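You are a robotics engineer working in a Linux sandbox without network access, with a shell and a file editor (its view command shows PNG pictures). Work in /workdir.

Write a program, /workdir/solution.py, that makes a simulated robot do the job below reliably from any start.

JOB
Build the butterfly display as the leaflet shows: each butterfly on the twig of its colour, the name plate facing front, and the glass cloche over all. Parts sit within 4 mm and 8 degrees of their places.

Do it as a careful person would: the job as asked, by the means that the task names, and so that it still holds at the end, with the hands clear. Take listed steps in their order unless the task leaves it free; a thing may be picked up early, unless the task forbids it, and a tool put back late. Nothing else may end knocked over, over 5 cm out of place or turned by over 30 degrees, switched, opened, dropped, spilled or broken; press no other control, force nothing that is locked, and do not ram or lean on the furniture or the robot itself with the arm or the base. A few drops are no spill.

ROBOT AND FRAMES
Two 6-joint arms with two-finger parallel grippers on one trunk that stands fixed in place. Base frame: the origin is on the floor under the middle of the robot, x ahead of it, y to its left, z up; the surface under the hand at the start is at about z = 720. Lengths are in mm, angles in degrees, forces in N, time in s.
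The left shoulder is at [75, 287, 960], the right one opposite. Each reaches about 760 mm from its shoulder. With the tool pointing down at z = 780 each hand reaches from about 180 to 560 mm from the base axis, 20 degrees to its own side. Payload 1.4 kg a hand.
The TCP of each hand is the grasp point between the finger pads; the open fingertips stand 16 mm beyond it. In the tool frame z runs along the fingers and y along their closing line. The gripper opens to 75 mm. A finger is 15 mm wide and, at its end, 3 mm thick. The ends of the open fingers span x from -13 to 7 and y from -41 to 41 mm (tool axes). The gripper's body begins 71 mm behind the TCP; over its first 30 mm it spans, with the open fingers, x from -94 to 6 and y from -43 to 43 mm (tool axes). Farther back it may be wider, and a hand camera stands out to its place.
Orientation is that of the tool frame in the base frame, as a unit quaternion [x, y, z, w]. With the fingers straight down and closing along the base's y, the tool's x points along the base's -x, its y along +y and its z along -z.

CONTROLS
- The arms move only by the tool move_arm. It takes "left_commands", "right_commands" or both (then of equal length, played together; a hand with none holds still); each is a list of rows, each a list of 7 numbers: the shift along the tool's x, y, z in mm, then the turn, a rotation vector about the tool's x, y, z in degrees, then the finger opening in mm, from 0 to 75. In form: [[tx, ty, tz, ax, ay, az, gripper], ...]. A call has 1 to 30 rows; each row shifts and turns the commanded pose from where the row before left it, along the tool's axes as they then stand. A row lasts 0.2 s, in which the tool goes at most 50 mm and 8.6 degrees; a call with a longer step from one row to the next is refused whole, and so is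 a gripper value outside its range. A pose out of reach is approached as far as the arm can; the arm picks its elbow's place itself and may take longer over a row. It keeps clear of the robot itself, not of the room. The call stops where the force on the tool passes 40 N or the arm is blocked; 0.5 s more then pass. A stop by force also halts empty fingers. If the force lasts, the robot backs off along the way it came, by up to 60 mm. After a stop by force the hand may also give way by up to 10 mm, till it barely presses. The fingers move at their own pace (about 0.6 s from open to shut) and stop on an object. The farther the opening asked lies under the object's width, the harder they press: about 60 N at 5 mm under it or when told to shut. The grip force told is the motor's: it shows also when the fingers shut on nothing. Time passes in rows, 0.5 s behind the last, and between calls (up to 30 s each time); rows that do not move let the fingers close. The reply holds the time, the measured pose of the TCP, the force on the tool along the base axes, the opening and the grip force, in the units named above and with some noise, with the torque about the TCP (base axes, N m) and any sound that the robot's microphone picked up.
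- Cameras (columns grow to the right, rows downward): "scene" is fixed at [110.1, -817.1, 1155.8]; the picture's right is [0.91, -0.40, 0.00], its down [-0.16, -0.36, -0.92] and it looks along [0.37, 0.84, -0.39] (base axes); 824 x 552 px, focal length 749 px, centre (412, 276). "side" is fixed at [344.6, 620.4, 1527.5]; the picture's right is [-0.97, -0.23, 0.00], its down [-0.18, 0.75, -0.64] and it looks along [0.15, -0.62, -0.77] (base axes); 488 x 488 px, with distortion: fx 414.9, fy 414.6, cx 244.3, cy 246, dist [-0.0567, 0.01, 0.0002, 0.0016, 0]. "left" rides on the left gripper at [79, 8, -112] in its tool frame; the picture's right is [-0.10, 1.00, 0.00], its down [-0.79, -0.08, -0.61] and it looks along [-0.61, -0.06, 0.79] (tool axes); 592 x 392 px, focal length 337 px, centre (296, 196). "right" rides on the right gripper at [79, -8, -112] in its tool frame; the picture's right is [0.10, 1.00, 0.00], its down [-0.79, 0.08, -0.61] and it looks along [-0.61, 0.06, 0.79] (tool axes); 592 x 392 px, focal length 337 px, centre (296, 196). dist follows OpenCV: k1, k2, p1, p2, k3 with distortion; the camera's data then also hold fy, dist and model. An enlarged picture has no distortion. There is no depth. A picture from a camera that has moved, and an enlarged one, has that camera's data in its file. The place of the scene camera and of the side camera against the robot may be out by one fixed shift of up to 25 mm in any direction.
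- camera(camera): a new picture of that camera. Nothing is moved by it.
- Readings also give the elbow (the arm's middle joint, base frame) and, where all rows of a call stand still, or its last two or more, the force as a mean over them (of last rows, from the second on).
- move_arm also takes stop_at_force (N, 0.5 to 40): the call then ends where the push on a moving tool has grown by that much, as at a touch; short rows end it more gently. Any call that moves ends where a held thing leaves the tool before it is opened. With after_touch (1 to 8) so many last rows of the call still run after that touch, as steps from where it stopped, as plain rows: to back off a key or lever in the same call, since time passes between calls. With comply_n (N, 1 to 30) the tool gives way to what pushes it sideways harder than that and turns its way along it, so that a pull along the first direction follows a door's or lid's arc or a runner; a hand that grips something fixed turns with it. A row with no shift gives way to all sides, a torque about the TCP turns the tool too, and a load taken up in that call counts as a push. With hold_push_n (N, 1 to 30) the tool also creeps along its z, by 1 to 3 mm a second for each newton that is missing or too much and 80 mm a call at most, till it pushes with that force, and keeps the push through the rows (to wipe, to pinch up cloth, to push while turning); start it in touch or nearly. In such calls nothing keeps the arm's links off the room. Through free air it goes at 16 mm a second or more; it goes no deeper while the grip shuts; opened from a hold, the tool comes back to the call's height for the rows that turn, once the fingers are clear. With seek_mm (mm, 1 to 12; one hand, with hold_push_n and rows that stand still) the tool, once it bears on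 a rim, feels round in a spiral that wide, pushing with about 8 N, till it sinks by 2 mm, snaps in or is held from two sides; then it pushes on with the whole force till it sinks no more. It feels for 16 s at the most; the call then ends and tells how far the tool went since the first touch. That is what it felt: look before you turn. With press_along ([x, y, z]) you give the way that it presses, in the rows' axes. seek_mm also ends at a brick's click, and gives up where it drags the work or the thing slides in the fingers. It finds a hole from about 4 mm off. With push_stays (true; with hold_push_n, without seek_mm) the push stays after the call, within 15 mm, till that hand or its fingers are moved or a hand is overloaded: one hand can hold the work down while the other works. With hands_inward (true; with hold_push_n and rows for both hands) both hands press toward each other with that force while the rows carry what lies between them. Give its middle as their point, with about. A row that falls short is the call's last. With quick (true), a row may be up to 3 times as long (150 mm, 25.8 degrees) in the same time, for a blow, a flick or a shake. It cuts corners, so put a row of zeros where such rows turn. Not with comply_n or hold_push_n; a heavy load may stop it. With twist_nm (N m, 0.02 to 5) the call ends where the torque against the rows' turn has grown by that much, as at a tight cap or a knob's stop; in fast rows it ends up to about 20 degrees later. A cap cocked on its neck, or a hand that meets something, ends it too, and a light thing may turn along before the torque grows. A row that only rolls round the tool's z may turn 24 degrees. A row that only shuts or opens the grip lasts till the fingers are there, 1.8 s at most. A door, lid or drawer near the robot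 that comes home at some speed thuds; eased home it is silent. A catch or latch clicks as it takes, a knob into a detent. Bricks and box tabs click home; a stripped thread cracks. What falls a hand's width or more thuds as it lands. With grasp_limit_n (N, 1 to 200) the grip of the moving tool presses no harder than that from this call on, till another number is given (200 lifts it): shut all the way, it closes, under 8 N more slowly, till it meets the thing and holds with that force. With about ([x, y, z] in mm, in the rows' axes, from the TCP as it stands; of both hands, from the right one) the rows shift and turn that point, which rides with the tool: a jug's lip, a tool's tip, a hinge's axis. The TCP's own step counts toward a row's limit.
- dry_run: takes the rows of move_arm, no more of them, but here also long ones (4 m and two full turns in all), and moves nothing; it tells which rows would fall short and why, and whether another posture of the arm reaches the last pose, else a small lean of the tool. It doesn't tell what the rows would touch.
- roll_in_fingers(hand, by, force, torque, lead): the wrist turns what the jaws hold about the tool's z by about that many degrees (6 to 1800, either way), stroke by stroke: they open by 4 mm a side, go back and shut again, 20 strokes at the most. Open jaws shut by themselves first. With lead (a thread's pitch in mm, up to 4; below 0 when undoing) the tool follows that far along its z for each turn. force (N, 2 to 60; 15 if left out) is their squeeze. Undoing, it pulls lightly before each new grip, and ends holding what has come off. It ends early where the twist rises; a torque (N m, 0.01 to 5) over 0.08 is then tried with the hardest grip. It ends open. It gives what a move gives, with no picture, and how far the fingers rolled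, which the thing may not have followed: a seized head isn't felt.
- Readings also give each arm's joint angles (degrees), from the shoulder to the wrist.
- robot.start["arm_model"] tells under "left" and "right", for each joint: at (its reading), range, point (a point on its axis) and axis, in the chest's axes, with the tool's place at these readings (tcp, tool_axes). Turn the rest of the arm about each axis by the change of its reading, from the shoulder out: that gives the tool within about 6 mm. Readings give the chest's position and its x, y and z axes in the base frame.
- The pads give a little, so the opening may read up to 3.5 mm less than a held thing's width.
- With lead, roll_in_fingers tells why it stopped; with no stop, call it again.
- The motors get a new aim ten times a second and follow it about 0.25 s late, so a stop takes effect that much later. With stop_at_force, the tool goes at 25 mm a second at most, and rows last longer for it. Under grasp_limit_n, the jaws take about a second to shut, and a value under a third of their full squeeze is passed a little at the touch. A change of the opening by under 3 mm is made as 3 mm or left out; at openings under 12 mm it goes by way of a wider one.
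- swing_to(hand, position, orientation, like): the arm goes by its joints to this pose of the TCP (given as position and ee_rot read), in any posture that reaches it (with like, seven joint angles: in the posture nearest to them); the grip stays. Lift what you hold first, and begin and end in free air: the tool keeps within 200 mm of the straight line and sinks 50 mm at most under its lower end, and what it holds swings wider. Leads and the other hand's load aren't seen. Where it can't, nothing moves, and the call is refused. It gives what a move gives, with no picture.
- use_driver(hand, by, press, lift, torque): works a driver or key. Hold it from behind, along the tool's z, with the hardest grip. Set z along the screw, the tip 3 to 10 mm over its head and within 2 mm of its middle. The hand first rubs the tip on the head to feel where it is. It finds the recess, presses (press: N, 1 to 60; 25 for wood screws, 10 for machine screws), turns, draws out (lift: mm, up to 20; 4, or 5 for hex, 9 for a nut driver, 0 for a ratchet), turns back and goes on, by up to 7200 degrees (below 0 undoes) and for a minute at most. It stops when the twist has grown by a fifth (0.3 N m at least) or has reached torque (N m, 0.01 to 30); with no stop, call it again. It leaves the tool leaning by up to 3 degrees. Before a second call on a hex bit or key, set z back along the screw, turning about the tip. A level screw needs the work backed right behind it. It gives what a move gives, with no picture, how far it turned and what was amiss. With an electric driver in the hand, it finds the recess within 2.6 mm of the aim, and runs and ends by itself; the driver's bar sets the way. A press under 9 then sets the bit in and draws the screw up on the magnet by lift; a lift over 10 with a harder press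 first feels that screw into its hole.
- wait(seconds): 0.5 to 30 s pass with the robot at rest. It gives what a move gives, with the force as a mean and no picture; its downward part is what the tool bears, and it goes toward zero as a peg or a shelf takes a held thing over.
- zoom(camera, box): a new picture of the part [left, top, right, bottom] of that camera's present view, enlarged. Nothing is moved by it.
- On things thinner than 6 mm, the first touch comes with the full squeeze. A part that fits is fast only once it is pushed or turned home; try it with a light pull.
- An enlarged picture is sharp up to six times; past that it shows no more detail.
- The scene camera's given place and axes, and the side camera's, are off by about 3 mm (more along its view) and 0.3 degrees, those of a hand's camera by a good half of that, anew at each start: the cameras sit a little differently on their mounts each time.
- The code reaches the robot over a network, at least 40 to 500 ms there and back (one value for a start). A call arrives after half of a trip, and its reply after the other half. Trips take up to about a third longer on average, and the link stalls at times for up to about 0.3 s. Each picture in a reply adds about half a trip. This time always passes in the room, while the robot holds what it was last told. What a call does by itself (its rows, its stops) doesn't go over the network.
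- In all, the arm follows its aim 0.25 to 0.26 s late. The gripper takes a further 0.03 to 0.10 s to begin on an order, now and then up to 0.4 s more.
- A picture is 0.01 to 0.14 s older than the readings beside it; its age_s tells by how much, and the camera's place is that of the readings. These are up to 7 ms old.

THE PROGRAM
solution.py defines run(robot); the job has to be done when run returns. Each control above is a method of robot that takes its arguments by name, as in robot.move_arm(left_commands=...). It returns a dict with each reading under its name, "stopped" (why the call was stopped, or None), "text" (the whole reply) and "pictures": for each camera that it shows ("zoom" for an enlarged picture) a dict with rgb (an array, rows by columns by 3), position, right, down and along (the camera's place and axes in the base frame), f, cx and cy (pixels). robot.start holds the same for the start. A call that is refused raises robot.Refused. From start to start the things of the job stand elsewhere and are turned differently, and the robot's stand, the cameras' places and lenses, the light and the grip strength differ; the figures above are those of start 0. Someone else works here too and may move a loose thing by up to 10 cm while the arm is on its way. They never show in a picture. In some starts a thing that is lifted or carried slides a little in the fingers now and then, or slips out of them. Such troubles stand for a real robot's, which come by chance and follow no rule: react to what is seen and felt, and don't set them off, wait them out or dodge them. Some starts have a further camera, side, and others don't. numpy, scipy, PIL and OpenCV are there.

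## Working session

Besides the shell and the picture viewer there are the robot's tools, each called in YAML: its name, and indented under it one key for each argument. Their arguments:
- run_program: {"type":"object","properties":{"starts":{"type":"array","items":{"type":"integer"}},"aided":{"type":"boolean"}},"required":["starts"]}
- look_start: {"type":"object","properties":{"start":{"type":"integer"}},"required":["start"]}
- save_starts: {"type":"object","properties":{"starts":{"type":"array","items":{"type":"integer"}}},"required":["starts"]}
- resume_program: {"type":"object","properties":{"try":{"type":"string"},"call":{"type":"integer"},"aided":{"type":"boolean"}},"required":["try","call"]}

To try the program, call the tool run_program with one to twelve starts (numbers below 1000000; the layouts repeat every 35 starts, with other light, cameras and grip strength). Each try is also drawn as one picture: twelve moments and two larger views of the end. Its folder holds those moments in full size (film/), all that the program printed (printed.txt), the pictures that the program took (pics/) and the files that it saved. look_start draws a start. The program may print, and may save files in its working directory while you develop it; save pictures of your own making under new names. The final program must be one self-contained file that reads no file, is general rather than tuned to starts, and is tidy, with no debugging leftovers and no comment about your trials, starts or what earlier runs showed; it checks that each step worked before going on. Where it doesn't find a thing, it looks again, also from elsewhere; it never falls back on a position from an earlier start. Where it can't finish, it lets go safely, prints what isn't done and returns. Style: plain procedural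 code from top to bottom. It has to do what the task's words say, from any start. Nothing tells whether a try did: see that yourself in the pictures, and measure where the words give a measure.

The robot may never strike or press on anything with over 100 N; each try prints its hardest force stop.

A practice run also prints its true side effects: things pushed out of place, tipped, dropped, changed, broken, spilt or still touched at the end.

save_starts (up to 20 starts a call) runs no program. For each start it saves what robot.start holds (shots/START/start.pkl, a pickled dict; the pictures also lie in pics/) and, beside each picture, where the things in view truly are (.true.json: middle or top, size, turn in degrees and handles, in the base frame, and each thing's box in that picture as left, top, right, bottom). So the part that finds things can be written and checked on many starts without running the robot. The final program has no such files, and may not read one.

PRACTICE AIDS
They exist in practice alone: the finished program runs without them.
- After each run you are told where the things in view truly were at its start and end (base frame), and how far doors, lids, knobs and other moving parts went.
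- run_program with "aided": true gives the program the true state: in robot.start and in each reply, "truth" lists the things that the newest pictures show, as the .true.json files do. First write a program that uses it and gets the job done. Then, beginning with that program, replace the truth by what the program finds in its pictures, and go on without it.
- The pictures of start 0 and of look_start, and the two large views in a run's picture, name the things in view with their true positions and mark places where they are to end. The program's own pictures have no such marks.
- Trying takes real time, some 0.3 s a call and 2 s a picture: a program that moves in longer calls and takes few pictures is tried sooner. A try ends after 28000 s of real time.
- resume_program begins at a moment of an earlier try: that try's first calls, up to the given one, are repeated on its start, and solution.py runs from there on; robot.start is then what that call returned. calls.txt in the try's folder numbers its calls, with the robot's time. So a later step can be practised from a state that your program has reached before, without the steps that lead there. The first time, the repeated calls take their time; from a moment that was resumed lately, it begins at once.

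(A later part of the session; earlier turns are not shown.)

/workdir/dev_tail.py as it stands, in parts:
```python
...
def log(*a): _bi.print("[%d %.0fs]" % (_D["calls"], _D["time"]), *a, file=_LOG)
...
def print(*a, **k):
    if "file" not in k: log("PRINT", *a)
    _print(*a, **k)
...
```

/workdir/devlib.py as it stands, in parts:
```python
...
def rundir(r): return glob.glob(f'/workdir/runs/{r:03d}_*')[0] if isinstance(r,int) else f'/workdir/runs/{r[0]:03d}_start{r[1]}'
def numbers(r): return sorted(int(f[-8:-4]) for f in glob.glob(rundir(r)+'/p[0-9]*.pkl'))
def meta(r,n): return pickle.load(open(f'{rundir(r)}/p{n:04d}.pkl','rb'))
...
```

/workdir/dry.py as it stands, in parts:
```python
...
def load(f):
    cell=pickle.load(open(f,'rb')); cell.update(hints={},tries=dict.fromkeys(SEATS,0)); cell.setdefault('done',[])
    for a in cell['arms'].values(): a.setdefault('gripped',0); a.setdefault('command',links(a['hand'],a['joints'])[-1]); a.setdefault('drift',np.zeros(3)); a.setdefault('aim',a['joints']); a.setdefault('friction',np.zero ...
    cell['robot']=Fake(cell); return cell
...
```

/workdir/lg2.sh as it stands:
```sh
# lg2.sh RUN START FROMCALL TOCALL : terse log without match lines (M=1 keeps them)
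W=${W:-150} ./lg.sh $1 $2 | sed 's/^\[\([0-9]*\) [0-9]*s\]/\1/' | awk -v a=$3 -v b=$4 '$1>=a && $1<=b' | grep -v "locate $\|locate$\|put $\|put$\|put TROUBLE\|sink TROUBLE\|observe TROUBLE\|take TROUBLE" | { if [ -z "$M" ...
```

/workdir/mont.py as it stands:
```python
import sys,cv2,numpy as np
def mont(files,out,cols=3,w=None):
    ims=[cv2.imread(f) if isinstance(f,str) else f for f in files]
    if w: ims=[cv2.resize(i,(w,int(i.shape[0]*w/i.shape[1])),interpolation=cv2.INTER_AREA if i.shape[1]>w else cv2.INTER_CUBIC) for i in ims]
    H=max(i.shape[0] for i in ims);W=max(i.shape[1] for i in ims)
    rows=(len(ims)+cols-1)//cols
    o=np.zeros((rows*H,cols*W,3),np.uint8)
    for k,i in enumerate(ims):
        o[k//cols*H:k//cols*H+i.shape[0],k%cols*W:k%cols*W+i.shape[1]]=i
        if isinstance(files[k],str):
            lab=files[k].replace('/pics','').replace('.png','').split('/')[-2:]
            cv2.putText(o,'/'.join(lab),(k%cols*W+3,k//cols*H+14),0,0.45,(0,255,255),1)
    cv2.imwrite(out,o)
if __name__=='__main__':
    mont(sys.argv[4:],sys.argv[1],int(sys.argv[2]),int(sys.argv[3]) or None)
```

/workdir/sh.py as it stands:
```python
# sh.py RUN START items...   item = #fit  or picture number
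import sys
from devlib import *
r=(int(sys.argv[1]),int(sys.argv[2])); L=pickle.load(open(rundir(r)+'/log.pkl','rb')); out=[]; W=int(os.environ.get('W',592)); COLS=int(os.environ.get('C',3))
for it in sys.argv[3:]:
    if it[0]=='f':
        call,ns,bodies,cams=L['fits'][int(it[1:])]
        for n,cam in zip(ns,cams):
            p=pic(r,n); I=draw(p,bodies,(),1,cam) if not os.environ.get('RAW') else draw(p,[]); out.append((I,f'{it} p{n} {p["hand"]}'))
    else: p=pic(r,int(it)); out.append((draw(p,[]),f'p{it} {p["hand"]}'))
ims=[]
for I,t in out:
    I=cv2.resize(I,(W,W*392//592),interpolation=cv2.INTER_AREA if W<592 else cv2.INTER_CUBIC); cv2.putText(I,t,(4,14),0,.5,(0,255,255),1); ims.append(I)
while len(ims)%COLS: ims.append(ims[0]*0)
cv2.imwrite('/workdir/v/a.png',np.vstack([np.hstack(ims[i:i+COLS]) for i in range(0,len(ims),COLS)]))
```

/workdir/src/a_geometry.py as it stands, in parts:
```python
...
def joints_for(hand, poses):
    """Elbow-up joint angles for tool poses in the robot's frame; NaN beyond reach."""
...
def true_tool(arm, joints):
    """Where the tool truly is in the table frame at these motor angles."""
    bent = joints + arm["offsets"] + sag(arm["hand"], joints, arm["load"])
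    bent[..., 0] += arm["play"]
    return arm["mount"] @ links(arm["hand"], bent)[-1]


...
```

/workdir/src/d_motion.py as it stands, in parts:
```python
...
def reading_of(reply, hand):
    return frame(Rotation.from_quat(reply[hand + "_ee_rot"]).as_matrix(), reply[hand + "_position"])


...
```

run_program:
  starts: [0,7,18,3,13]

```text
start 0: the program ran to its end; ended at 1751 s after 1202 calls; force stops 0; side effects: none; picture: runs/021_start0/film.png
truly, at the start (base frame, mm): round cloche base middle [496.0, -50.0, 747.0], turned -90.0 degrees; lower branch middle [428.0, 141.0, 765.0], turned -90.0 degrees; blue butterfly middle [474.0, -310.0, 763.0], turned -90.0 degrees; orange butterfly middle [549.0, -340.0, 763.0], turned -90.0 degrees; white butterfly middle [399.0, -354.0, 763.0], turned -90.0 degrees; green butterfly middle [550.0, -190.0, 763.0], turned -90.0 degrees; upper branch middle [336.0, 126.0, 764.0], turned -72.0 degrees; yellow butterfly middle [399.0, -429.0, 763.0], turned -90.0 degrees; red butterfly middle [550.0, -265.0, 763.0], turned -90.0 degrees; pink butterfly middle [399.0, -279.0, 763.0], turned -90.0 degrees; teal butterfly middle [474.0, -385.0, 763.0], turned -90.0 degrees; purple butterfly middle [475.0, -235.0, 763.0], turned -90.0 degrees; snail shell middle [435.0, 267.0, 744.0], turned -57.0 degrees; toadstool middle [363.0, 394.0, 750.0], turned -180.0 degrees; fir cone middle [348.0, 285.0, 751.0], turned 143.0 degrees; butterfly name plate middle [356.0, -49.0, 748.0], turned -90.0 degrees
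truly, at the end (base frame, mm): round cloche base middle [489.0, -46.0, 747.0], turned -95.0 degrees; lower branch middle [509.0, -48.0, 784.0], turned -94.0 degrees; blue butterfly middle [497.0, 4.0, 816.0], turned -94.0 degrees; orange butterfly middle [491.0, -99.0, 816.0], turned -95.0 degrees; white butterfly middle [535.0, -23.0, 816.0], turned -99.0 degrees; green butterfly middle [530.0, -75.0, 816.0], turned -98.0 degrees; upper branch middle [491.0, -47.0, 837.0], turned -94.0 degrees; yellow butterfly middle [468.0, -16.0, 870.0], turned -90.0 degrees; red butterfly middle [464.0, -76.0, 870.0], turned -94.0 degrees; pink butterfly middle [516.0, -16.0, 870.0], turned -96.0 degrees; teal butterfly middle [514.0, -83.0, 870.0], turned -95.0 degrees; purple butterfly middle [492.0, -46.0, 889.0], turned -94.0 degrees; snail shell middle [456.0, -44.0, 773.0], turned -157.0 degrees; toadstool middle [459.0, -1.0, 778.0], turned -106.0 degrees; fir cone middle [452.0, -87.0, 779.0], turned -16.0 degrees; butterfly name plate middle [430.0, -42.0, 771.0], turned -94.0 degrees
abort at cloche

start 7: the program ran to its end; ended at 78 s after 51 calls; force stops 0; side effects: none; picture: runs/021_start7/film.png
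truly, at the start (base frame, mm): round cloche base middle [419.0, -159.0, 747.0], turned -90.0 degrees; lower branch middle [350.0, 31.0, 765.0], turned -90.0 degrees; blue butterfly middle [400.0, -419.0, 763.0], turned -90.0 degrees; orange butterfly middle [476.0, -449.0, 763.0], turned -90.0 degrees; white butterfly middle [326.0, -464.0, 763.0], turned -90.0 degrees; green butterfly middle [475.0, -299.0, 763.0], turned -90.0 degrees; upper branch middle [439.0, 47.0, 764.0], turned 122.0 degrees; yellow butterfly middle [326.0, -539.0, 763.0], turned -90.0 degrees; red butterfly middle [475.0, -374.0, 763.0], turned -90.0 degrees; pink butterfly middle [325.0, -389.0, 763.0], turned -90.0 degrees; teal butterfly middle [401.0, -494.0, 763.0], turned -90.0 degrees; purple butterfly middle [400.0, -344.0, 763.0], turned -90.0 degrees; snail shell middle [342.0, 322.0, 735.0], turned -71.0 degrees; toadstool middle [280.0, 246.0, 750.0], turned -147.0 degrees; fir cone middle [275.0, 128.0, 751.0], turned -44.0 degrees; butterfly name plate middle [279.0, -159.0, 748.0], turned -90.0 degrees
truly, at the end (base frame, mm): round cloche base middle [419.0, -159.0, 747.0], turned -90.0 degrees; lower branch middle [350.0, 31.0, 765.0], turned -90.0 degrees; blue butterfly middle [400.0, -419.0, 763.0], turned -90.0 degrees; orange butterfly middle [476.0, -449.0, 763.0], turned -90.0 degrees; white butterfly middle [326.0, -464.0, 763.0], turned -90.0 degrees; green butterfly middle [475.0, -299.0, 763.0], turned -90.0 degrees; upper branch middle [439.0, 47.0, 764.0], turned 122.0 degrees; yellow butterfly middle [326.0, -539.0, 763.0], turned -90.0 degrees; red butterfly middle [475.0, -374.0, 763.0], turned -90.0 degrees; pink butterfly middle [325.0, -389.0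, 763.0], turned -90.0 degrees; teal butterfly middle [401.0, -494.0, 763.0], turned -90.0 degrees; purple butterfly middle [400.0, -344.0, 763.0], turned -90.0 degrees; snail shell middle [342.0, 322.0, 735.0], turned -71.0 degrees; toadstool middle [280.0, 246.0, 750.0], turned -147.0 degrees; fir cone middle [275.0, 128.0, 751.0], turned -44.0 degrees; butterfly name plate middle [279.0, -159.0, 748.0], turned -90.0 degrees

start 18: the program ran to its end; ended at 1835 s after 1142 calls; force stops 0; side effects: none; picture: runs/021_start18/film.png
truly, at the start (base frame, mm): round cloche base middle [563.0, -52.0, 747.0], turned -89.0 degrees; lower branch middle [564.0, 128.0, 759.0], turned -88.0 degrees; blue butterfly middle [547.0, -312.0, 763.0], turned -89.0 degrees; orange butterfly middle [622.0, -341.0, 763.0], turned -89.0 degrees; white butterfly middle [472.0, -358.0, 763.0], turned -89.0 degrees; green butterfly middle [620.0, -191.0, 763.0], turned -89.0 degrees; upper branch middle [397.0, 227.0, 764.0], turned -87.0 degrees; yellow butterfly middle [473.0, -433.0, 763.0], turned -89.0 degrees; red butterfly middle [621.0, -266.0, 763.0], turned -89.0 degrees; pink butterfly middle [471.0, -283.0, 763.0], turned -89.0 degrees; teal butterfly middle [548.0, -387.0, 763.0], turned -89.0 degrees; purple butterfly middle [546.0, -237.0, 763.0], turned -89.0 degrees; snail shell middle [486.0, 306.0, 744.0], turned 79.0 degrees; toadstool middle [572.0, 417.0, 741.0], turned -112.0 degrees; fir cone middle [528.0, 423.0, 742.0], turned -108.0 degrees; butterfly name plate middle [423.0, -54.0, 748.0], turned -89.0 degrees
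truly, at the end (base frame, mm): round cloche base middle [563.0, -52.0, 747.0], turned -89.0 degrees; lower branch middle [584.0, -52.0, 784.0], turned -88.0 degrees; blue butterfly middle [567.0, -1.0, 816.0], turned -84.0 degrees; orange butterfly middle [620.0, -341.0, 763.0], turned -88.0 degrees; white butterfly middle [571.0, 85.0, 734.0], turned -179.0 degrees; green butterfly middle [593.0, -63.0, 784.0], turned -76.0 degrees; upper branch middle [397.0, 227.0, 764.0], turned -87.0 degrees; yellow butterfly middle [473.0, -433.0, 763.0], turned -89.0 degrees; red butterfly middle [621.0, -266.0, 763.0], turned -89.0 degrees; pink butterfly middle [472.0, -283.0, 763.0], turned -89.0 degrees; teal butterfly middle [548.0, -387.0, 763.0], turned -89.0 degrees; purple butterfly middle [546.0, -237.0, 763.0], turned -89.0 degrees; snail shell middle [530.0, -53.0, 773.0], turned 16.0 degrees; toadstool middle [529.0, -10.0, 778.0], turned -138.0 degrees; fir cone middle [530.0, -95.0, 779.0], turned -139.0 degrees; butterfly name plate middle [504.0, -53.0, 771.0], turned -89.0 degrees
abort at white butterfly

start 3: the program ran to its end; ended at 384 s after 272 calls; force stops 0; side effects: none; picture: runs/021_start3/film.png
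truly, at the start (base frame, mm): round cloche base middle [522.0, 0.0, 747.0], turned -90.0 degrees; lower branch middle [453.0, 190.0, 765.0], turned -90.0 degrees; blue butterfly middle [502.0, -260.0, 763.0], turned -90.0 degrees; orange butterfly middle [577.0, -290.0, 763.0], turned -90.0 degrees; white butterfly middle [427.0, -305.0, 763.0], turned -90.0 degrees; green butterfly middle [577.0, -140.0, 763.0], turned -90.0 degrees; upper branch middle [594.0, 180.0, 768.0], turned -90.0 degrees; yellow butterfly middle [427.0, -380.0, 763.0], turned -90.0 degrees; red butterfly middle [577.0, -215.0, 763.0], turned -90.0 degrees; pink butterfly middle [427.0, -230.0, 763.0], turned -90.0 degrees; teal butterfly middle [502.0, -335.0, 763.0], turned -90.0 degrees; purple butterfly middle [502.0, -185.0, 763.0], turned -90.0 degrees; snail shell middle [505.0, 465.0, 735.0], turned -18.0 degrees; toadstool middle [382.0, 328.0, 750.0], turned -58.0 degrees; fir cone middle [394.0, 458.0, 742.0], turned -117.0 degrees; butterfly name plate middle [382.0, 0.0, 748.0], turned -90.0 degrees
truly, at the end (base frame, mm): round cloche base middle [522.0, 0.0, 747.0], turned -90.0 degrees; lower branch middle [453.0, 190.0, 765.0], turned -90.0 degrees; blue butterfly middle [502.0, -260.0, 763.0], turned -90.0 degrees; orange butterfly middle [577.0, -290.0, 763.0], turned -90.0 degrees; white butterfly middle [427.0, -305.0, 763.0], turned -90.0 degrees; green butterfly middle [577.0, -140.0, 763.0], turned -90.0 degrees; upper branch middle [594.0, 180.0, 768.0], turned -90.0 degrees; yellow butterfly middle [427.0, -380.0, 763.0], turned -90.0 degrees; red butterfly middle [577.0, -215.0, 763.0], turned -90.0 degrees; pink butterfly middle [427.0, -230.0, 763.0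], turned -90.0 degrees; teal butterfly middle [502.0, -335.0, 763.0], turned -90.0 degrees; purple butterfly middle [502.0, -185.0, 763.0], turned -90.0 degrees; snail shell middle [612.0, 462.0, 730.0], turned 16.0 degrees; toadstool middle [488.0, 43.0, 778.0], turned 41.0 degrees; fir cone middle [488.0, -44.0, 779.0], turned -72.0 degrees; butterfly name plate middle [462.0, 0.0, 771.0], turned -90.0 degrees
abort at snail

start 13: the program ran to its end; ended at 1610 s after 1204 calls; force stops 0; side effects: none; picture: runs/021_start13/film.png
truly, at the start (base frame, mm): round cloche base middle [466.0, -101.0, 747.0], turned -90.0 degrees; lower branch middle [420.0, 66.0, 753.0], turned -179.0 degrees; blue butterfly middle [445.0, -361.0, 763.0], turned -90.0 degrees; orange butterfly middle [520.0, -392.0, 763.0], turned -90.0 degrees; white butterfly middle [370.0, -406.0, 763.0], turned -90.0 degrees; green butterfly middle [520.0, -242.0, 763.0], turned -90.0 degrees; upper branch middle [603.0, 76.0, 755.0], turned 28.0 degrees; yellow butterfly middle [370.0, -481.0, 763.0], turned -90.0 degrees; red butterfly middle [520.0, -317.0, 763.0], turned -90.0 degrees; pink butterfly middle [370.0, -331.0, 763.0], turned -90.0 degrees; teal butterfly middle [445.0, -436.0, 763.0], turned -90.0 degrees; purple butterfly middle [445.0, -286.0, 763.0], turned -90.0 degrees; snail shell middle [326.0, 310.0, 744.0], turned -171.0 degrees; toadstool middle [480.0, 377.0, 741.0], turned -151.0 degrees; fir cone middle [331.0, 159.0, 751.0], turned -156.0 degrees; butterfly name plate middle [326.0, -101.0, 748.0], turned -90.0 degrees
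truly, at the end (base frame, mm): round cloche base middle [451.0, -89.0, 747.0], turned -102.0 degrees; lower branch middle [471.0, -93.0, 784.0], turned -103.0 degrees; blue butterfly middle [468.0, -38.0, 816.0], turned -102.0 degrees; orange butterfly middle [445.0, -140.0, 816.0], turned -103.0 degrees; white butterfly middle [501.0, -73.0, 816.0], turned -104.0 degrees; green butterfly middle [488.0, -124.0, 816.0], turned -99.0 degrees; upper branch middle [453.0, -90.0, 837.0], turned -103.0 degrees; yellow butterfly middle [438.0, -55.0, 870.0], turned -104.0 degrees; red butterfly middle [423.0, -112.0, 870.0], turned -103.0 degrees; pink butterfly middle [484.0, -60.0, 870.0], turned -102.0 degrees; teal butterfly middle [470.0, -128.0, 870.0], turned -101.0 degrees; purple butterfly middle [454.0, -89.0, 889.0], turned -103.0 degrees; snail shell middle [418.0, -82.0, 773.0], turned -105.0 degrees; toadstool middle [427.0, -40.0, 778.0], turned 114.0 degrees; fir cone middle [408.0, -124.0, 779.0], turned 17.0 degrees; butterfly name plate middle [393.0, -76.0, 771.0], turned -102.0 degrees
abort at cloche
```

```bash
cd /workdir; cat lg.sh; tail -12 runs/021_start7/log.txt | cut -c1-200; grep -n "=====\|PRINT" runs/021_start0/log.txt | cut -c1-120 | sed 's/^[0-9]*://' | tr '\n' ' '; echo; grep -n "=====\|PRINT" runs/021_start13/log.txt | cut -c1-120 | sed 's/^[0-9]*://' | tr '\n' ' '
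```

```text
# lg.sh RUN START FROMPATTERN
sed -n "/${3:-calibrate}/,\$p" runs/$(printf %03d $1)_start$2/log.txt | grep -v "^  \|^Trace" | sed 's/np.float64//g; s/array//g; s/  */ /g; s/\([0-9]\.[0-9][0-9]\)[0-9]*/\1/g; s/\[ /[/g; s/ \]/]/g; s/ butterfly//g; s/ ([0-9.]*s)$//' | cut -c1-${W:-190}
[31 57s] calibrate ('right', array([ 4.1 , -0.51,  0.3 ,  3.56, -1.66,  1.53]), array([-379.7 ,  166.5 , -768.32,    0.24,   -0.22,   -3.74]), array([ 2.62,  1.17,  1.61, -0.08, -0.01, -0.07])) (38.0s
[51 61s] calibrate TROUBLE the left camera does not see the base well
[51 61s] PRINT Stopped: the left camera does not see the base well.
[51 61s] PRINT Not done: fir cone, snail, toadstool, name plate, lower branch, blue butterfly, white butterfly, green butterfly, orange butterfly, upper branch, pink butterfly, yellow butterfly, purpl
[51 61s] PRINT calls 51 robot time 61 real 69 cpu 12 rss 150
[75 124s] ===== fir cone [120 213s] ===== snail [162 266s] ===== toadstool [204 331s] ===== name plate [256 405s] ===== lower branch [315 475s] ===== blue butterfly [372 542s] ===== white butterfly [429 624s] PRINT white butterfly: it does not go in; trying again [459 661s] ===== white butterfly [500 718s] ===== green butterfly [545 776s] ===== orange butterfly [593 839s] PRINT orange butterfly: it does not go in; trying again [628 883s] ===== upper branch [673 945s] ===== pink butterfly [707 990s] ===== yellow butterfly [746 1042s] ===== purple butterfly [787 1092s] ===== teal butterfly [828 1143s] ===== red butterfly [881 1225s] ===== cloche [1008 1402s] ===== cloche [1102 1570s] PRINT cloche: it was not found [1102 1570s] ===== cloche [1202 1750s] PRINT cloche: it was not found [1202 1750s] PRINT calls 1202 robot time 1750 real 1778 cpu 163 rss 453 
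[80 121s] ===== fir cone [121 203s] ===== snail [167 269s] PRINT snail: it does not go in; trying again [203 305s] ===== toadstool [238 367s] ===== toadstool [283 416s] ===== name plate [335 475s] ===== lower branch [381 519s] ===== blue butterfly [420 559s] ===== white butterfly [473 610s] ===== green butterfly [511 652s] ===== orange butterfly [566 718s] ===== upper branch [619 778s] ===== pink butterfly [663 829s] ===== yellow butterfly [718 884s] ===== purple butterfly [760 930s] ===== teal butterfly [797 970s] ===== red butterfly [850 1040s] ===== cloche [944 1173s] ===== cloche [1038 1328s] PRINT cloche: it was not found [1038 1328s] ===== cloche [1124 1477s] PRINT cloche: it was not found [1124 1477s] ===== cloche [1204 1610s] PRINT cloche: it was not found [1204 1610s] PRINT calls 1204 robot time 1610 real 1686 cpu 176 rss 455 
```

View /workdir/runs/021_start0/film.png

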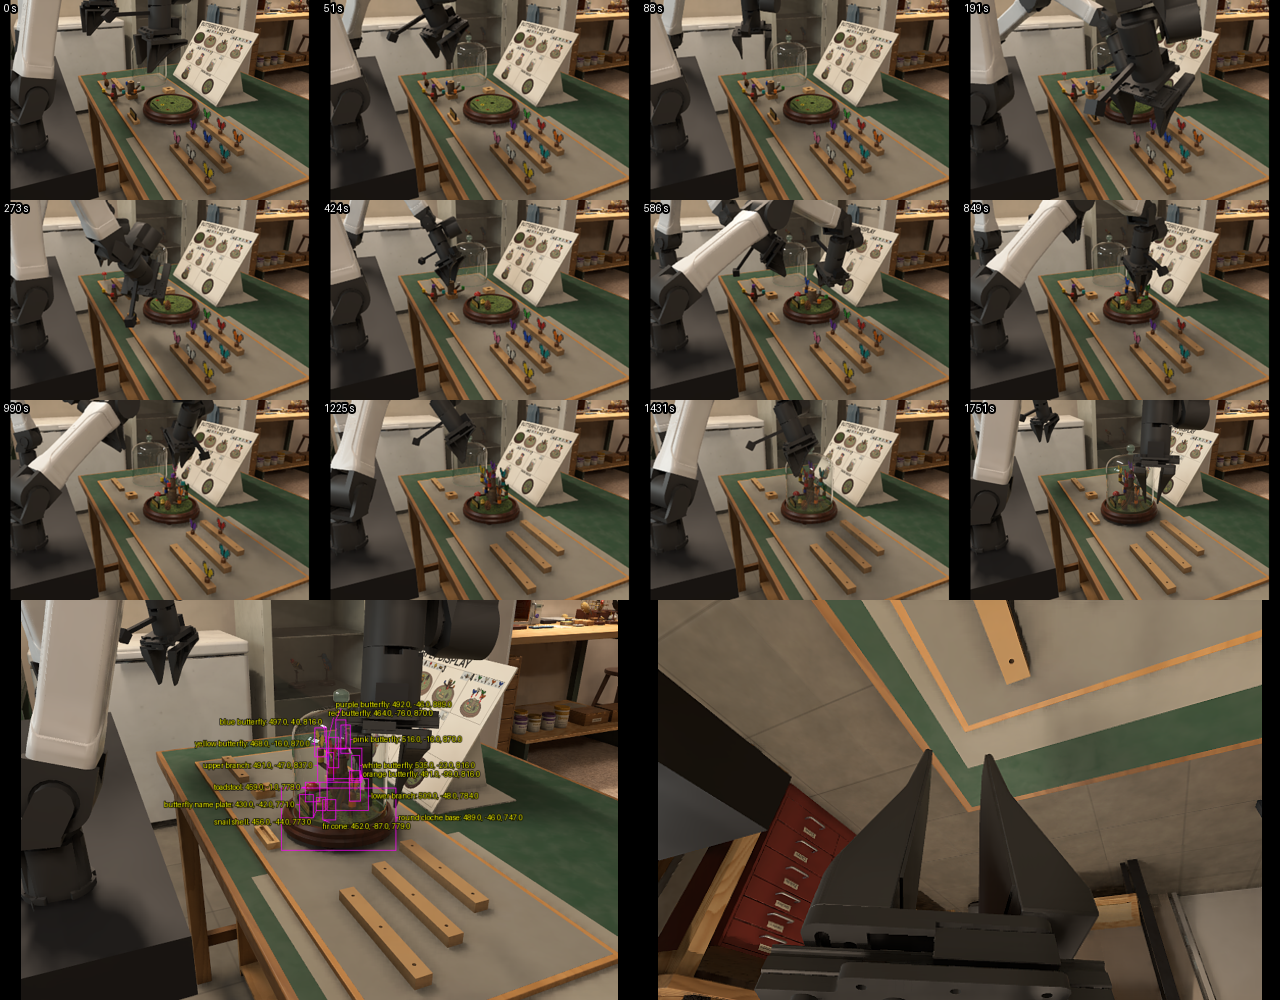

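```bash
cd /workdir && M=1 W=170 ./lg2.sh 21 13 850 965; cat sk.py; python3 sk.py 21 13 905 945
```

```text
850 follow_base [0. 0. 0. 0. 0. 0.] fit [-1. -0.2 0. 0. -0. 0.1] s0.88
850 registered #248 [843, 845, 848, 850] base s0.89 tilt 0.0 yaw 0.0 [1. -0.4 -0.2] [1.5 0.9 -0.7] [0.3 -0.2 -0.2] [1.3 -0.1 -0.4]
850 match #249 [843, 845, 848, 850] fir cone [-31.8 -44.1 -9.1 -6.3 -1.8 90.] d[0.2 -0.7 -0.8 -1.6 1.1 0.6] r0.86 s0.91
850 is_seated fir cone True [2.2 -1.1 -0.4 -6.3 -1.8 90.]
850 registered #250 [843, 845, 848, 850] base s0.88 tilt 0.0 yaw 0.0 [1. -0.4 -0.2] [1.5 0.9 -0.7] [0.3 -0.2 -0.2] [1.3 -0.1 -0.4]
850 match #251 [843, 845, 848, 850] snail [-34.8 -0.6 -8.1 -9.2 0.5 -120.1] d[-1.2 -0. -0.2 0.6 3.7 0.7] r0.79 s0.89
850 is_seated snail True [-0.8 -0.6 0.6 -9.2 0.5 -120.1]
850 registered #252 [843, 845, 848, 850] base s0.88 tilt 0.0 yaw 0.0 [0.9 -0.4 -0.2] [1.5 0.9 -0.7] [0.3 -0.2 -0.2] [1.3 -0.1 -0.4]
850 match #253 [843, 845, 848, 850] toadstool [-37.4 42.7 -9. -4.1 5.6 -83.5] d[0.1 0.6 -0.2 1.3 0.3 -0.9] r0.80 s0.80
850 is_seated toadstool True [-3.4 -0.3 -0.3 -4.1 5.6 -83.5]
850 registered #254 [843, 845, 848, 850] base s0.88 tilt 0.0 yaw 0.0 [0.9 -0.4 -0.2] [1.5 0.9 -0.7] [0.3 -0.2 -0.2] [1.3 -0.1 -0.4]
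850 match #255 [843, 845, 848, 850] name plate [-59.1 0.6 -8.7 -0.2 -0.1 0.2] d[0.2 -0.3 -0.1 -0.4 -0.1 -0.1] r0.66 s0.96
850 is_seated name plate True [0.4 0.6 0.3 -0.2 -0.1 0.2]
850 registered #256 [843, 845, 848, 850] lower branch s0.86 tilt 0.9 yaw -0.8 [0.4 -0.2 0.9] [0.5 0.9 0.8] [0.7 0.3 -0.2] [-0. 0.1 1.1]
850 match #257 [843, 845, 848, 850] blue [5.6 52. 22.3 3.6 -2.5 -0.7] d[0.7 0.4 0.3 5.1 1.9 1.1] r0.64 s0.65
850 is_seated blue True [1.3 0.1 0.6 3.4 -1.6 0.1]
850 registered #258 [843, 845, 848, 850] lower branch s0.87 tilt 0.9 yaw -0.8 [0.4 -0.2 0.9] [0.5 0.9 0.8] [0.7 0.3 -0.2] [-0.1 0.1 1.1]
850 match #259 [843, 845, 848, 850] white [46. 25.2 22. 0.5 -1.6 -1.2] d[1. 0.7 -0.4 3.5 1.2 2.3] r0.58 s0.74
850 is_seated white True [1.3 0.5 -0.2 0.3 -0.7 -0.4]
850 registered #260 [843, 845, 848, 850] lower branch s0.87 tilt 0.9 yaw -0.8 [0.5 -0.2 0.8] [0.5 0.9 0.8] [0.7 0.3 -0.3] [-0.1 0.1 1.2]
850 match #261 [843, 845, 848, 850] green [48.1 -27. 23.3 -2.8 -4.9 1.7] d[3.6 -1.2 1.3 -6.1 -3.9 1.5] r0.43 s0.43
850 is_seated green True [4.2 -0.9 1.1 -2.9 -4. 2.5]
850 registered #262 [843, 845, 848, 850] lower branch s0.86 tilt 1.0 yaw -0.8 [0.4 -0.1 0.8] [0.6 0.9 0.6] [0.6 0.3 -0.2] [-0.1 0.1 1.1]
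850 match #263 [843, 845, 848, 850] orange [3.3 -51.8 22.5 2.6 2.1 -0.4] d[0.5 0.2 1.1 2.6 4. -0.1] r0.72 s0.73
850 is_seated orange True [0.4 0.3 1.1 2.5 3.1 0.3]
850 registered #264 [843, 845, 848, 850] upper branch s0.85 tilt 0.3 yaw -0.3 [-1.2 0.4 0.5] [-1.3 1.5 0.6] [-1.4 0.4 0.2] [-0.4 0.5 -0.2]
850 match #265 [843, 845, 848, 850] pink [23.5 33.6 75.4 2.9 2.5 -0.4] d[-1.1 -0.7 -0.3 2.9 -1.3 2.] r0.68 s0.73
850 is_seated pink True [-1.1 -0.2 0.2 3. 2.2 -0.1]
850 registered #266 [843, 845, 848, 850] upper branch s0.85 tilt 0.3 yaw -0.3 [-1.2 0.5 0.5] [-1.4 1.6 0.7] [-1.4 0.4 0.2] [-0.5 0.6 -0.1]
850 match #267 [843, 845, 848, 850] yellow [-23.1 29.5 75.4 -3.3 2.3 -1.8] d[-0.2 0.4 -0.5 -0.4 -0.7 -0.5] r0.76 s0.73
850 is_seated yellow True [0.3 -0.4 -0. -3.2 2.1 -1.6]
850 registered #268 [843, 845, 848, 850] upper branch s0.85 tilt 0.2 yaw -0.3 [-1.3 0.5 0.5] [-1.4 1.5 0.7] [-1.5 0.4 0.2] [-0.5 0.6 -0.1]
850 match #269 [843, 845, 848, 850] purple [3.9 0. 94.8 3.5 -1.8 -0.6] d[0.1 -0.3 -0.3 5.2 1.1 0.6] r0.70 s0.70
850 is_seated purple True [0.6 0.1 -0.1 3.6 -2. -0.4]
850 registered #270 [843, 845, 848, 850] upper branch s0.85 tilt 0.3 yaw -0.3 [-1.3 0.5 0.5] [-1.4 1.5 0.7] [-1.5 0.4 0.2] [-0.5 0.6 -0.1]
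850 match #271 [843, 845, 848, 850] teal [24.1 -34.1 74.8 1.3 -2. 0.5] d[-0.7 0.1 -0.3 -0.1 -4.4 -0.2] r0.58 s0.66
850 is_seated teal True [-0.2 -0.1 -0.4 1.4 -2.3 0.8]
850 registered #272 [843, 845, 848, 850] upper branch s0.85 tilt 0.3 yaw -0.3 [-1.3 0.5 0.5] [-1.4 1.5 0.7] [-1.5 0.4 0.2] [-0.5 0.6 -0.1]
850 match #273 [843, 845, 848, 850] red [-22.8 -29.8 75.2 -0.1 1.1 -0.9] d[0.2 0.1 0.2 -0.1 -0.4 -0.5] r0.75 s0.71
850 is_seated red True [0.9 -0.1 -0.2 -0. 0.8 -0.7]
850 review
850 ===== cloche
857 match #274 [852, 854, 857] cloche [56. 347. -37.3 -0.3 0.4 0.] d[-0.7 -3.6 0.3 -0.1 0.1 -0.] r0.72 s0.79
857 guesses cloche [0.72] (([57., 347., 69.]), 'tilt 0')
857 is_seated cloche False [56.5 347.1 -28.9 -0.1 0.2 0.]
857 plan cloche merit -3 left [2 -4 200] y-60 p70
859 match #275 [859] cloche [54.9 345.4 -34.9 -0.1 0.2 0.] d[-1.6 -1.8 2.4 0. -0. 0.] r0.68 s0.76
862 match #276 [862] cloche [55.5 344.9 -33.7 -0.1 0.2 0.] d[0.6 -0.5 1.2 0. 0. -0.] r0.67 s0.76
862 is_seated cloche False [55.5 344.9 -25.4 -0.1 0.2 0.]
872 take width 25.5
880 registered #277 [877, 878, 880] base s0.76 tilt 0.0 yaw 0.0 [-0. 0. -0.] [0.9 -0. 0.3] [0.8 0.2 0.5]
880 fit_held #278 s0.59 d[-2.4 0.5 0.3 -0.6 0.1 0.]
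880 observe off [-2.9 -0.3 184.7 -0.6 0.2 -0.] drift [-0.4 0. -0.]
885 registered #279 [882, 883, 885] base s0.73 tilt 0.0 yaw 0.0 [0. 0. -0.] [1. 0.2 0.5] [2.3 0.2 -0.8]
885 fit_held #280 s0.61 d[-1.1 0.5 0.4 -0.1 0.3 0.]
885 observe off [-1.6 1.3 185.8 -0.5 0.4 -0.4] drift [0.1 0.3 -0.]
895 registered #281 [892, 893, 895] base s0.80 tilt 0.0 yaw 0.0 [0. 0. -0.] [2.3 0.2 -0.8] [-0.2 1. 0.2]
895 fit_held #282 s0.51 d[1. -0.9 -0.8 -1. -0.2 -0.]
895 observe off [2. -1.6 148.1 -1.4 -0.1 -0.2] drift [0.3 0.2 -0.]
908 registered #283 [905, 906, 908] base s0.64 tilt 0.0 yaw 0.0 [-0.1 0.1 0.] [0.5 1.1 -0.] [-0.5 -1.2 1.4]
908 fit_held #284 s0.55 d[0.5 0.1 0.6 0.4 -0.5 -0.]
908 observe off [1. 0. 106.1 0.2 -0.5 -0.1] drift [-0.6 0.5 0.]
918 registered #285 [915, 916, 918] base s0.64 tilt 0.0 yaw 0.0 [-0.1 -0. 0.] [-1.3 0.1 -0.] [-0.3 -0.1 0.8]
918 fit_held #286 s0.57 d[0.1 -0.1 -0.4 0.1 0.1 -0.]
918 observe off [-0.5 -0.1 57.8 0.7 -0.1 0.1] drift [-0.2 -0. -0.]
929 registered #287 [926, 927, 929] base s0.53 tilt 0.0 yaw 0.0 [-0.1 -0. -0.] [0. -0.1 0.7] [0.3 -1. 0.7]
929 fit_held #288 s0.61 d[0.8 0.3 -0.3 0.2 -0.3 0.]
929 observe off [2. -0.8 24.9 0.6 -0.6 0.1] drift [-0.1 -0. 0.]
936 registered #289 [933, 934, 936] base s0.59 tilt 0.0 yaw 0.0 [-0.1 -0. 0.] [0.5 -0.6 0.7] [-0.4 1.2 1.1]
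936 fit_held #290 s0.79 d[0.3 -0.3 1.1 0.7 0.1 -0.]
936 observe off [0.1 -0. 1.4 1. 0.1 -0.4] drift [-0. -0. -0.]
940 registered #291 [937, 938, 940] base s0.58 tilt 0.0 yaw 0.0 [-0.1 0. -0.] [-0.3 0.7 0.7] [0.6 -0.8 0.7]
940 fit_held #292 s0.71 d[0.2 -0.5 1.2 0.7 0.2 -0.]
940 observe off [0. -0.2 1.6 1. 0.1 -0.4] drift [-0. 0. -0.]
940 sink [-0.3 0.2 0.4]
944 ===== cloche
951 registered #293 [947, 949, 951] base s0.42 tilt 0.0 yaw 0.0 [-0.5 -1. 1.] [0.3 -0.6 0.2] [0.5 -0.6 0.4]
951 match #294 [947, 949, 951] cloche [0. 0. -8.3 0. 0. 0.] d[0. 0. 0. 0. 0. 0.] r0.00 s0.00
951 guesses cloche [0.2] (([-99., 140., 70.]), 'tilt 0')
957 guesses cloche [0.16] (([-106., 346., 69.]), 'tilt 0')
963 guesses cloche [0.09] (([-121., 123., 70.]), 'tilt 0')
# sk.py RUN START from to : per-move foot offsets against the seat
exec(open('/workdir/devlib.py').read())
def table(r):
    L=pickle.load(open(rundir(r)+'/log.pkl','rb')); ns=numbers(r); out=[]; cache={}
    for call,h,k,rep,cmd in L['moves']:
        prev=[n for n in ns if n<call]; nxt=[n for n in ns if n>call]
        if not prev or not nxt: continue
        n=nxt[0]
        if n not in cache: cache={n:meta(r,n)}
        m=cache[n]; arm=m['arms'][h]
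        if not arm['holds']: continue
        name=arm['holds']; host,place,entry=SEATS[name]
        if host not in m['poses']: continue
        goal=m['poses'][host]@place; j=joints_for(h,reading_of(rep,h)); jc=joints_for(h,cmd)
        foot=true_tool(arm,j)@arm['held']; fc=true_tool(arm,jc)@arm['held']
        out.append(dict(call=call,h=h,name=name,off=foot[:3,3]-goal[:3,3],cmd=fc[:3,3]-goal[:3,3],j=j,jc=jc,rows=len(k[h+'_commands']),F=np.array(rep[h+'_contact_force']),entry=entry,w=rep[h+'_width'],rot=turn_of(foot)[:2],tilt=tilt_of(foot)))
    return out
if __name__=='__main__':
    r=tuple(map(int,sys.argv[1:3])); rng=list(map(int,sys.argv[3:]))
    for t in table(r):
        if any(a<=t['call']<=b for a,b in zip(rng[::2],rng[1::2])): print(t['call'],t['h'][0],t['name'][:5],t['rows'],'cmd',t['cmd'].round(1),'at',t['off'].round(1),'lag',(t['jc']-t['j']).round(2),'F',t['F'].round(0).astype(int),'t%.1f'%t['tilt'])
909 l cloch 3 cmd [ 32.7 -31.2 139.3] at [ 0.   2.3 87.9] lag [-0.47 -1.04 -2.27 -5.66 -0.21  0.55] F [ 1  0 -4] t0.6
910 l cloch 1 cmd [ 32.3 -33.9 142. ] at [ 0.3 -0.9 89.2] lag [-0.52 -1.09 -2.59 -5.17 -0.01  0.52] F [-2  1 -6] t0.5
911 l cloch 3 cmd [ 31.4 -33.9 125.7] at [-1.  -0.6 75.9] lag [-0.5  -0.97 -2.19 -5.6  -0.01  0.47] F [ 0  1 -5] t0.5
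912 l cloch 2 cmd [ 32.1 -34.5 109.6] at [ 0.3 -1.5 61.4] lag [-0.44 -1.16 -1.59 -5.98 -0.22  0.51] F [ 1  1 -5] t0.6
913 l cloch 1 cmd [ 31.9 -34.5 114.1] at [-1.7 -0.2 58.3] lag [-0.5  -1.83 -1.7  -6.   -0.    0.49] F [ 3 -1 -4] t0.5
914 l cloch 1 cmd [ 33.3 -34.1 113.1] at [-1.   0.5 58.2] lag [-0.38 -1.41 -2.29 -5.6  -0.29  0.51] F [-2  1 -7] t0.6
919 l cloch 2 cmd [ 34.8 -33.7  99.4] at [ 2.3 -0.4 49.6] lag [-0.4  -1.22 -1.85 -5.68 -0.38  0.57] F [-7  5 -8] t0.6
920 l cloch 1 cmd [ 34.9 -33.1 104.5] at [ 2.4  0.5 49.7] lag [-0.42 -1.98 -1.34 -6.05 -0.39  0.58] F [ 1 -2 -5] t0.6
921 l cloch 1 cmd [ 33.8 -32.7 103. ] at [ 1.3  0.9 48.1] lag [-0.43 -2.09 -1.16 -6.19 -0.35  0.56] F [ 2 -1 -5] t0.6
922 l cloch 3 cmd [ 32.6 -32.3  84.1] at [-0.   0.2 35.7] lag [-0.34 -1.15 -1.92 -5.41 -0.3   0.5 ] F [ 0  0 -3] t0.6
923 l cloch 2 cmd [ 32.4 -33.4  72.1] at [-1.3  0.2 22. ] lag [-0.46 -1.4  -1.79 -5.57 -0.04  0.54] F [-1  0 -4] t0.5
924 l cloch 1 cmd [ 34.1 -33.8  75.3] at [-1.1  0.4 22.3] lag [-0.3  -1.38 -2.32 -5.21 -0.34  0.56] F [-2  1 -6] t0.6
925 l cloch 1 cmd [ 34.7 -34.2  76.7] at [ 1.1 -1.1 25.3] lag [-0.3  -1.38 -2.18 -5.07 -0.44  0.62] F [-2  2 -6] t0.5
930 l cloch 2 cmd [ 33.  -33.9  62.4] at [-0.9 -1.3 13.9] lag [-0.22 -1.38 -1.43 -5.93 -0.34  0.38] F [ 0  0 -4] t0.3
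931 l cloch 1 cmd [ 34.  -32.7  58.5] at [ 0.2 -0.3 10.4] lag [-0.27 -1.43 -1.31 -5.97 -0.3   0.44] F [ 0  0 -4] t0.3
932 l cloch 2 cmd [ 33.9 -32.6  48.9] at [-0.3  0.2  0.3] lag [-0.26 -1.43 -1.48 -5.78 -0.32  0.44] F [ 0 -1 -3] t0.3
```

```bash
cd /workdir && cat > mvs.py <<'E'
# mvs.py RUN START from to : tool readings per move
exec(open('/workdir/devlib.py').read())
r=tuple(map(int,sys.argv[1:3])); a,b=map(int,sys.argv[3:5])
L=pickle.load(open(rundir(r)+'/log.pkl','rb')); ns=numbers(r); m=meta(r,[n for n in ns if n<=a][-1])
for call,h,k,rep,cmd in L['moves']:
    if a<=call<=b:
        arm=m['arms'][h]; j=joints_for(h,reading_of(rep,h)); jc=joints_for(h,cmd); T=true_tool(arm,j); Tc=true_tool(arm,jc)
        print(call,h[0],len(k[h+'_commands']),'cmd',Tc[:3,3].round(1),'at',T[:3,3].round(1),'z',T[:3,2].round(2),'lag',(jc-j).round(2),'F',np.round(rep[h+'_contact_force']).astype(int),'w',rep[h+'_width'],rep['stopped'] or '')
E
python3 mvs.py 21 13 930 951;  python3 mvs.py 21 0 990 1012; python3 sh.py 21 13 f292 f293
```

```text
930 l 2 cmd [  7.8 -10.7 256.4] at [ -1.9   1.9 210.8] z [ 0.47 -0.81 -0.36] lag [-0.22 -1.38 -1.43 -5.93 -0.34  0.38] F [ 0  0 -4] w 25.5 
931 l 1 cmd [  8.6  -9.8 252.6] at [ -0.8   2.9 207.3] z [ 0.47 -0.81 -0.36] lag [-0.27 -1.43 -1.31 -5.97 -0.3   0.44] F [ 0  0 -4] w 25.5 
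932 l 2 cmd [  8.6  -9.7 242.9] at [ -1.3   3.5 197.2] z [ 0.47 -0.81 -0.36] lag [-0.26 -1.43 -1.48 -5.78 -0.32  0.44] F [ 0 -1 -3] w 25.5 
935 r 26 cmd [-248.7   -7.4  201.8] at [-251.6   -7.7  200.8] z [ 0.55 -0.01 -0.83] lag [-0.61  0.35 -0.45 -0.17  0.21 -0.6 ] F [1 4 2] w 22.6 
939 r 21 cmd [ -15.9 -197.1  166.2] at [ -16.4 -195.2  165.5] z [ 0.06  0.55 -0.83] lag [-0.27  0.74 -1.26  1.22  0.04 -0.11] F [0 0 1] w 22.6 
941 l 14 cmd [ -3.7   6.  184.1] at [ -2.1   4.7 193.9] z [ 0.47 -0.81 -0.36] lag [-0.29  0.64  0.04  0.99  0.85  0.43] F [-3  2 -1] w 25.5 
942 l 2 cmd [ -3.7   6.  184.1] at [ -2.1   4.7 194. ] z [ 0.47 -0.8  -0.36] lag [-0.25  0.67 -0.05  1.12  0.68  0.57] F [-1  0  1] w 37.4 
943 l 3 cmd [-10.8  16.9 195. ] at [ -8.6  17.2 197.5] z [ 0.47 -0.8  -0.37] lag [-0.28 -0.03  0.4  -0.09  0.27  0.4 ] F [ 6 -5 -2] w 37.4 
944 l 2 cmd [-25.2  40.9 207.7] at [-22.7  41.2 209.3] z [ 0.47 -0.8  -0.36] lag [-0.25 -0.15  0.4  -0.02  0.06  0.52] F [ 2 -2  0] w 37.4 
945 l 17 cmd [-95.5 402.1 382.5] at [-92.9 404.4 378.8] z [ 0.6   0.03 -0.8 ] lag [-1.13 -0.04 -0.96  1.01  1.52 -0.59] F [ 4 -2  4] w 37.4 
946 r 5 cmd [  12.7 -113.7  105.3] at [   7.4 -112.1  103.4] z [-0.07  0.55 -0.83] lag [-0.22  1.36 -2.79  1.65 -0.12  0.14] F [-5  0  1] w 22.6 
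948 r 9 cmd [-78.7 -87.2 109.3] at [-79.8 -85.5 107.6] z [ 0.37  0.41 -0.83] lag [-0.3   0.09 -0.67  0.89  0.03 -0.21] F [6 0 0] w 22.6 
950 r 9 cmd [-69.9  -1.4 138.5] at [-97.3 -23.4 138.3] z [ 0.13 -0.09 -0.99] lag [ 0.27  1.1  -1.88 -6.15  1.26  0.73] F [-1 -2  6] w 22.2 
990 l 1 cmd [ 11.5  -8.6 258.2] at [ -2.5   3.8 206.7] z [ 0.6  -0.72 -0.35] lag [ 0.08 -1.12 -2.55 -5.68 -0.73 -0.26] F [-2  1 -6] w 25.0 
991 l 2 cmd [  9.6  -9.9 248.6] at [ -2.8   2.3 206.2] z [ 0.61 -0.72 -0.33] lag [-0.09 -0.59 -2.08 -5.59 -0.43 -0.3 ] F [-3  2 -4] w 25.0 
992 l 3 cmd [ 11.6  -7.  264.4] at [ -3.4   4.5 206.3] z [ 0.6  -0.72 -0.35] lag [ 0.16 -1.64 -2.75 -5.73 -0.61 -0.09] F [ 2 -3 -7] w 25.0 
993 l 1 cmd [ 12.8  -7.7 260.7] at [ -2.7   3.5 206.7] z [ 0.6  -0.72 -0.35] lag [ 0.22 -1.27 -2.7  -5.65 -0.64 -0.1 ] F [-7  5 -7] w 25.0 
994 l 2 cmd [ 12.5  -7.5 249. ] at [ -2.7   4.1 201.2] z [ 0.6  -0.72 -0.35] lag [ 0.17 -0.77 -2.59 -5.52 -0.69 -0.1 ] F [ 0 -1 -4] w 25.0 
995 l 1 cmd [ 11.4  -7.3 248.1] at [ -3.2   3.8 200.3] z [ 0.6  -0.72 -0.35] lag [ 0.2  -0.94 -2.28 -5.75 -0.72 -0.1 ] F [ 0 -1 -4] w 25.0 
998 r 17 cmd [-242.6  -60.8  208.2] at [-239.5  -62.   208.9] z [ 0.54  0.12 -0.83] lag [ 0.97 -0.07  0.19  0.24 -0.66  0.85] F [3 1 2] w 22.7 
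1000 l 1 cmd [  9.9  -7.3 246.4] at [ -5.4   3.5 197.8] z [ 0.6  -0.72 -0.35] lag [ 0.17 -1.02 -2.25 -5.84 -0.37 -0.16] F [ 4 -2 -4] w 25.0 
1003 r 18 cmd [ -15.9 -199.6  168.1] at [ -15.1 -197.7  169.5] z [ 0.05  0.55 -0.83] lag [-0.29  0.24 -0.04  0.34  0.11 -0.33] F [1 0 2] w 22.7 
1005 l 14 cmd [ -3.    2.2 186.6] at [ -5.8   2.4 195.1] z [ 0.59 -0.72 -0.36] lag [ 0.07  1.38 -1.12  1.1   0.26  0.04] F [-4  3  2] w 25.0 
1006 l 2 cmd [ -3.    2.2 186.6] at [ -5.1   2.9 195.9] z [ 0.59 -0.72 -0.36] lag [-0.06  1.41 -1.01  1.01  0.4  -0.03] F [ 0 -1  0] w 37.1 
1007 l 3 cmd [-11.7  13.8 195.7] at [-14.3  12.7 194. ] z [ 0.59 -0.71 -0.38] lag [ 0.33  0.13 -0.73  0.74 -0.26 -0.08] F [ 1 -2  0] w 37.1 
1008 l 2 cmd [-29.1  36.8 213.8] at [-31.2  37.4 213.4] z [ 0.6  -0.72 -0.36] lag [ 0.21  0.41 -0.65  0.28 -0.36 -0.26] F [ 1 -1 -3] w 37.1 
1009 l 12 cmd [-130.1  347.5  383.1] at [-130.3  347.5  381.5] z [ 0.63 -0.02 -0.77] lag [-0.12  0.62 -1.14  0.87  0.29 -0.26] F [ 0 -2 -2] w 37.1 
1010 r 5 cmd [  13.5 -115.7  107.2] at [  14.4 -118.3  113.6] z [-0.07  0.55 -0.83] lag [ 0.25  0.48  0.66 -0.92  0.23  0.18] F [-6  0  0] w 22.7 
1012 r 9 cmd [-79.4 -89.8 111.6] at [-77.7 -90.  113.6] z [ 0.36  0.41 -0.84] lag [ 0.15 -0.31  1.03 -1.06 -0.1   0.16] F [2 0 1] w 22.7 
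```

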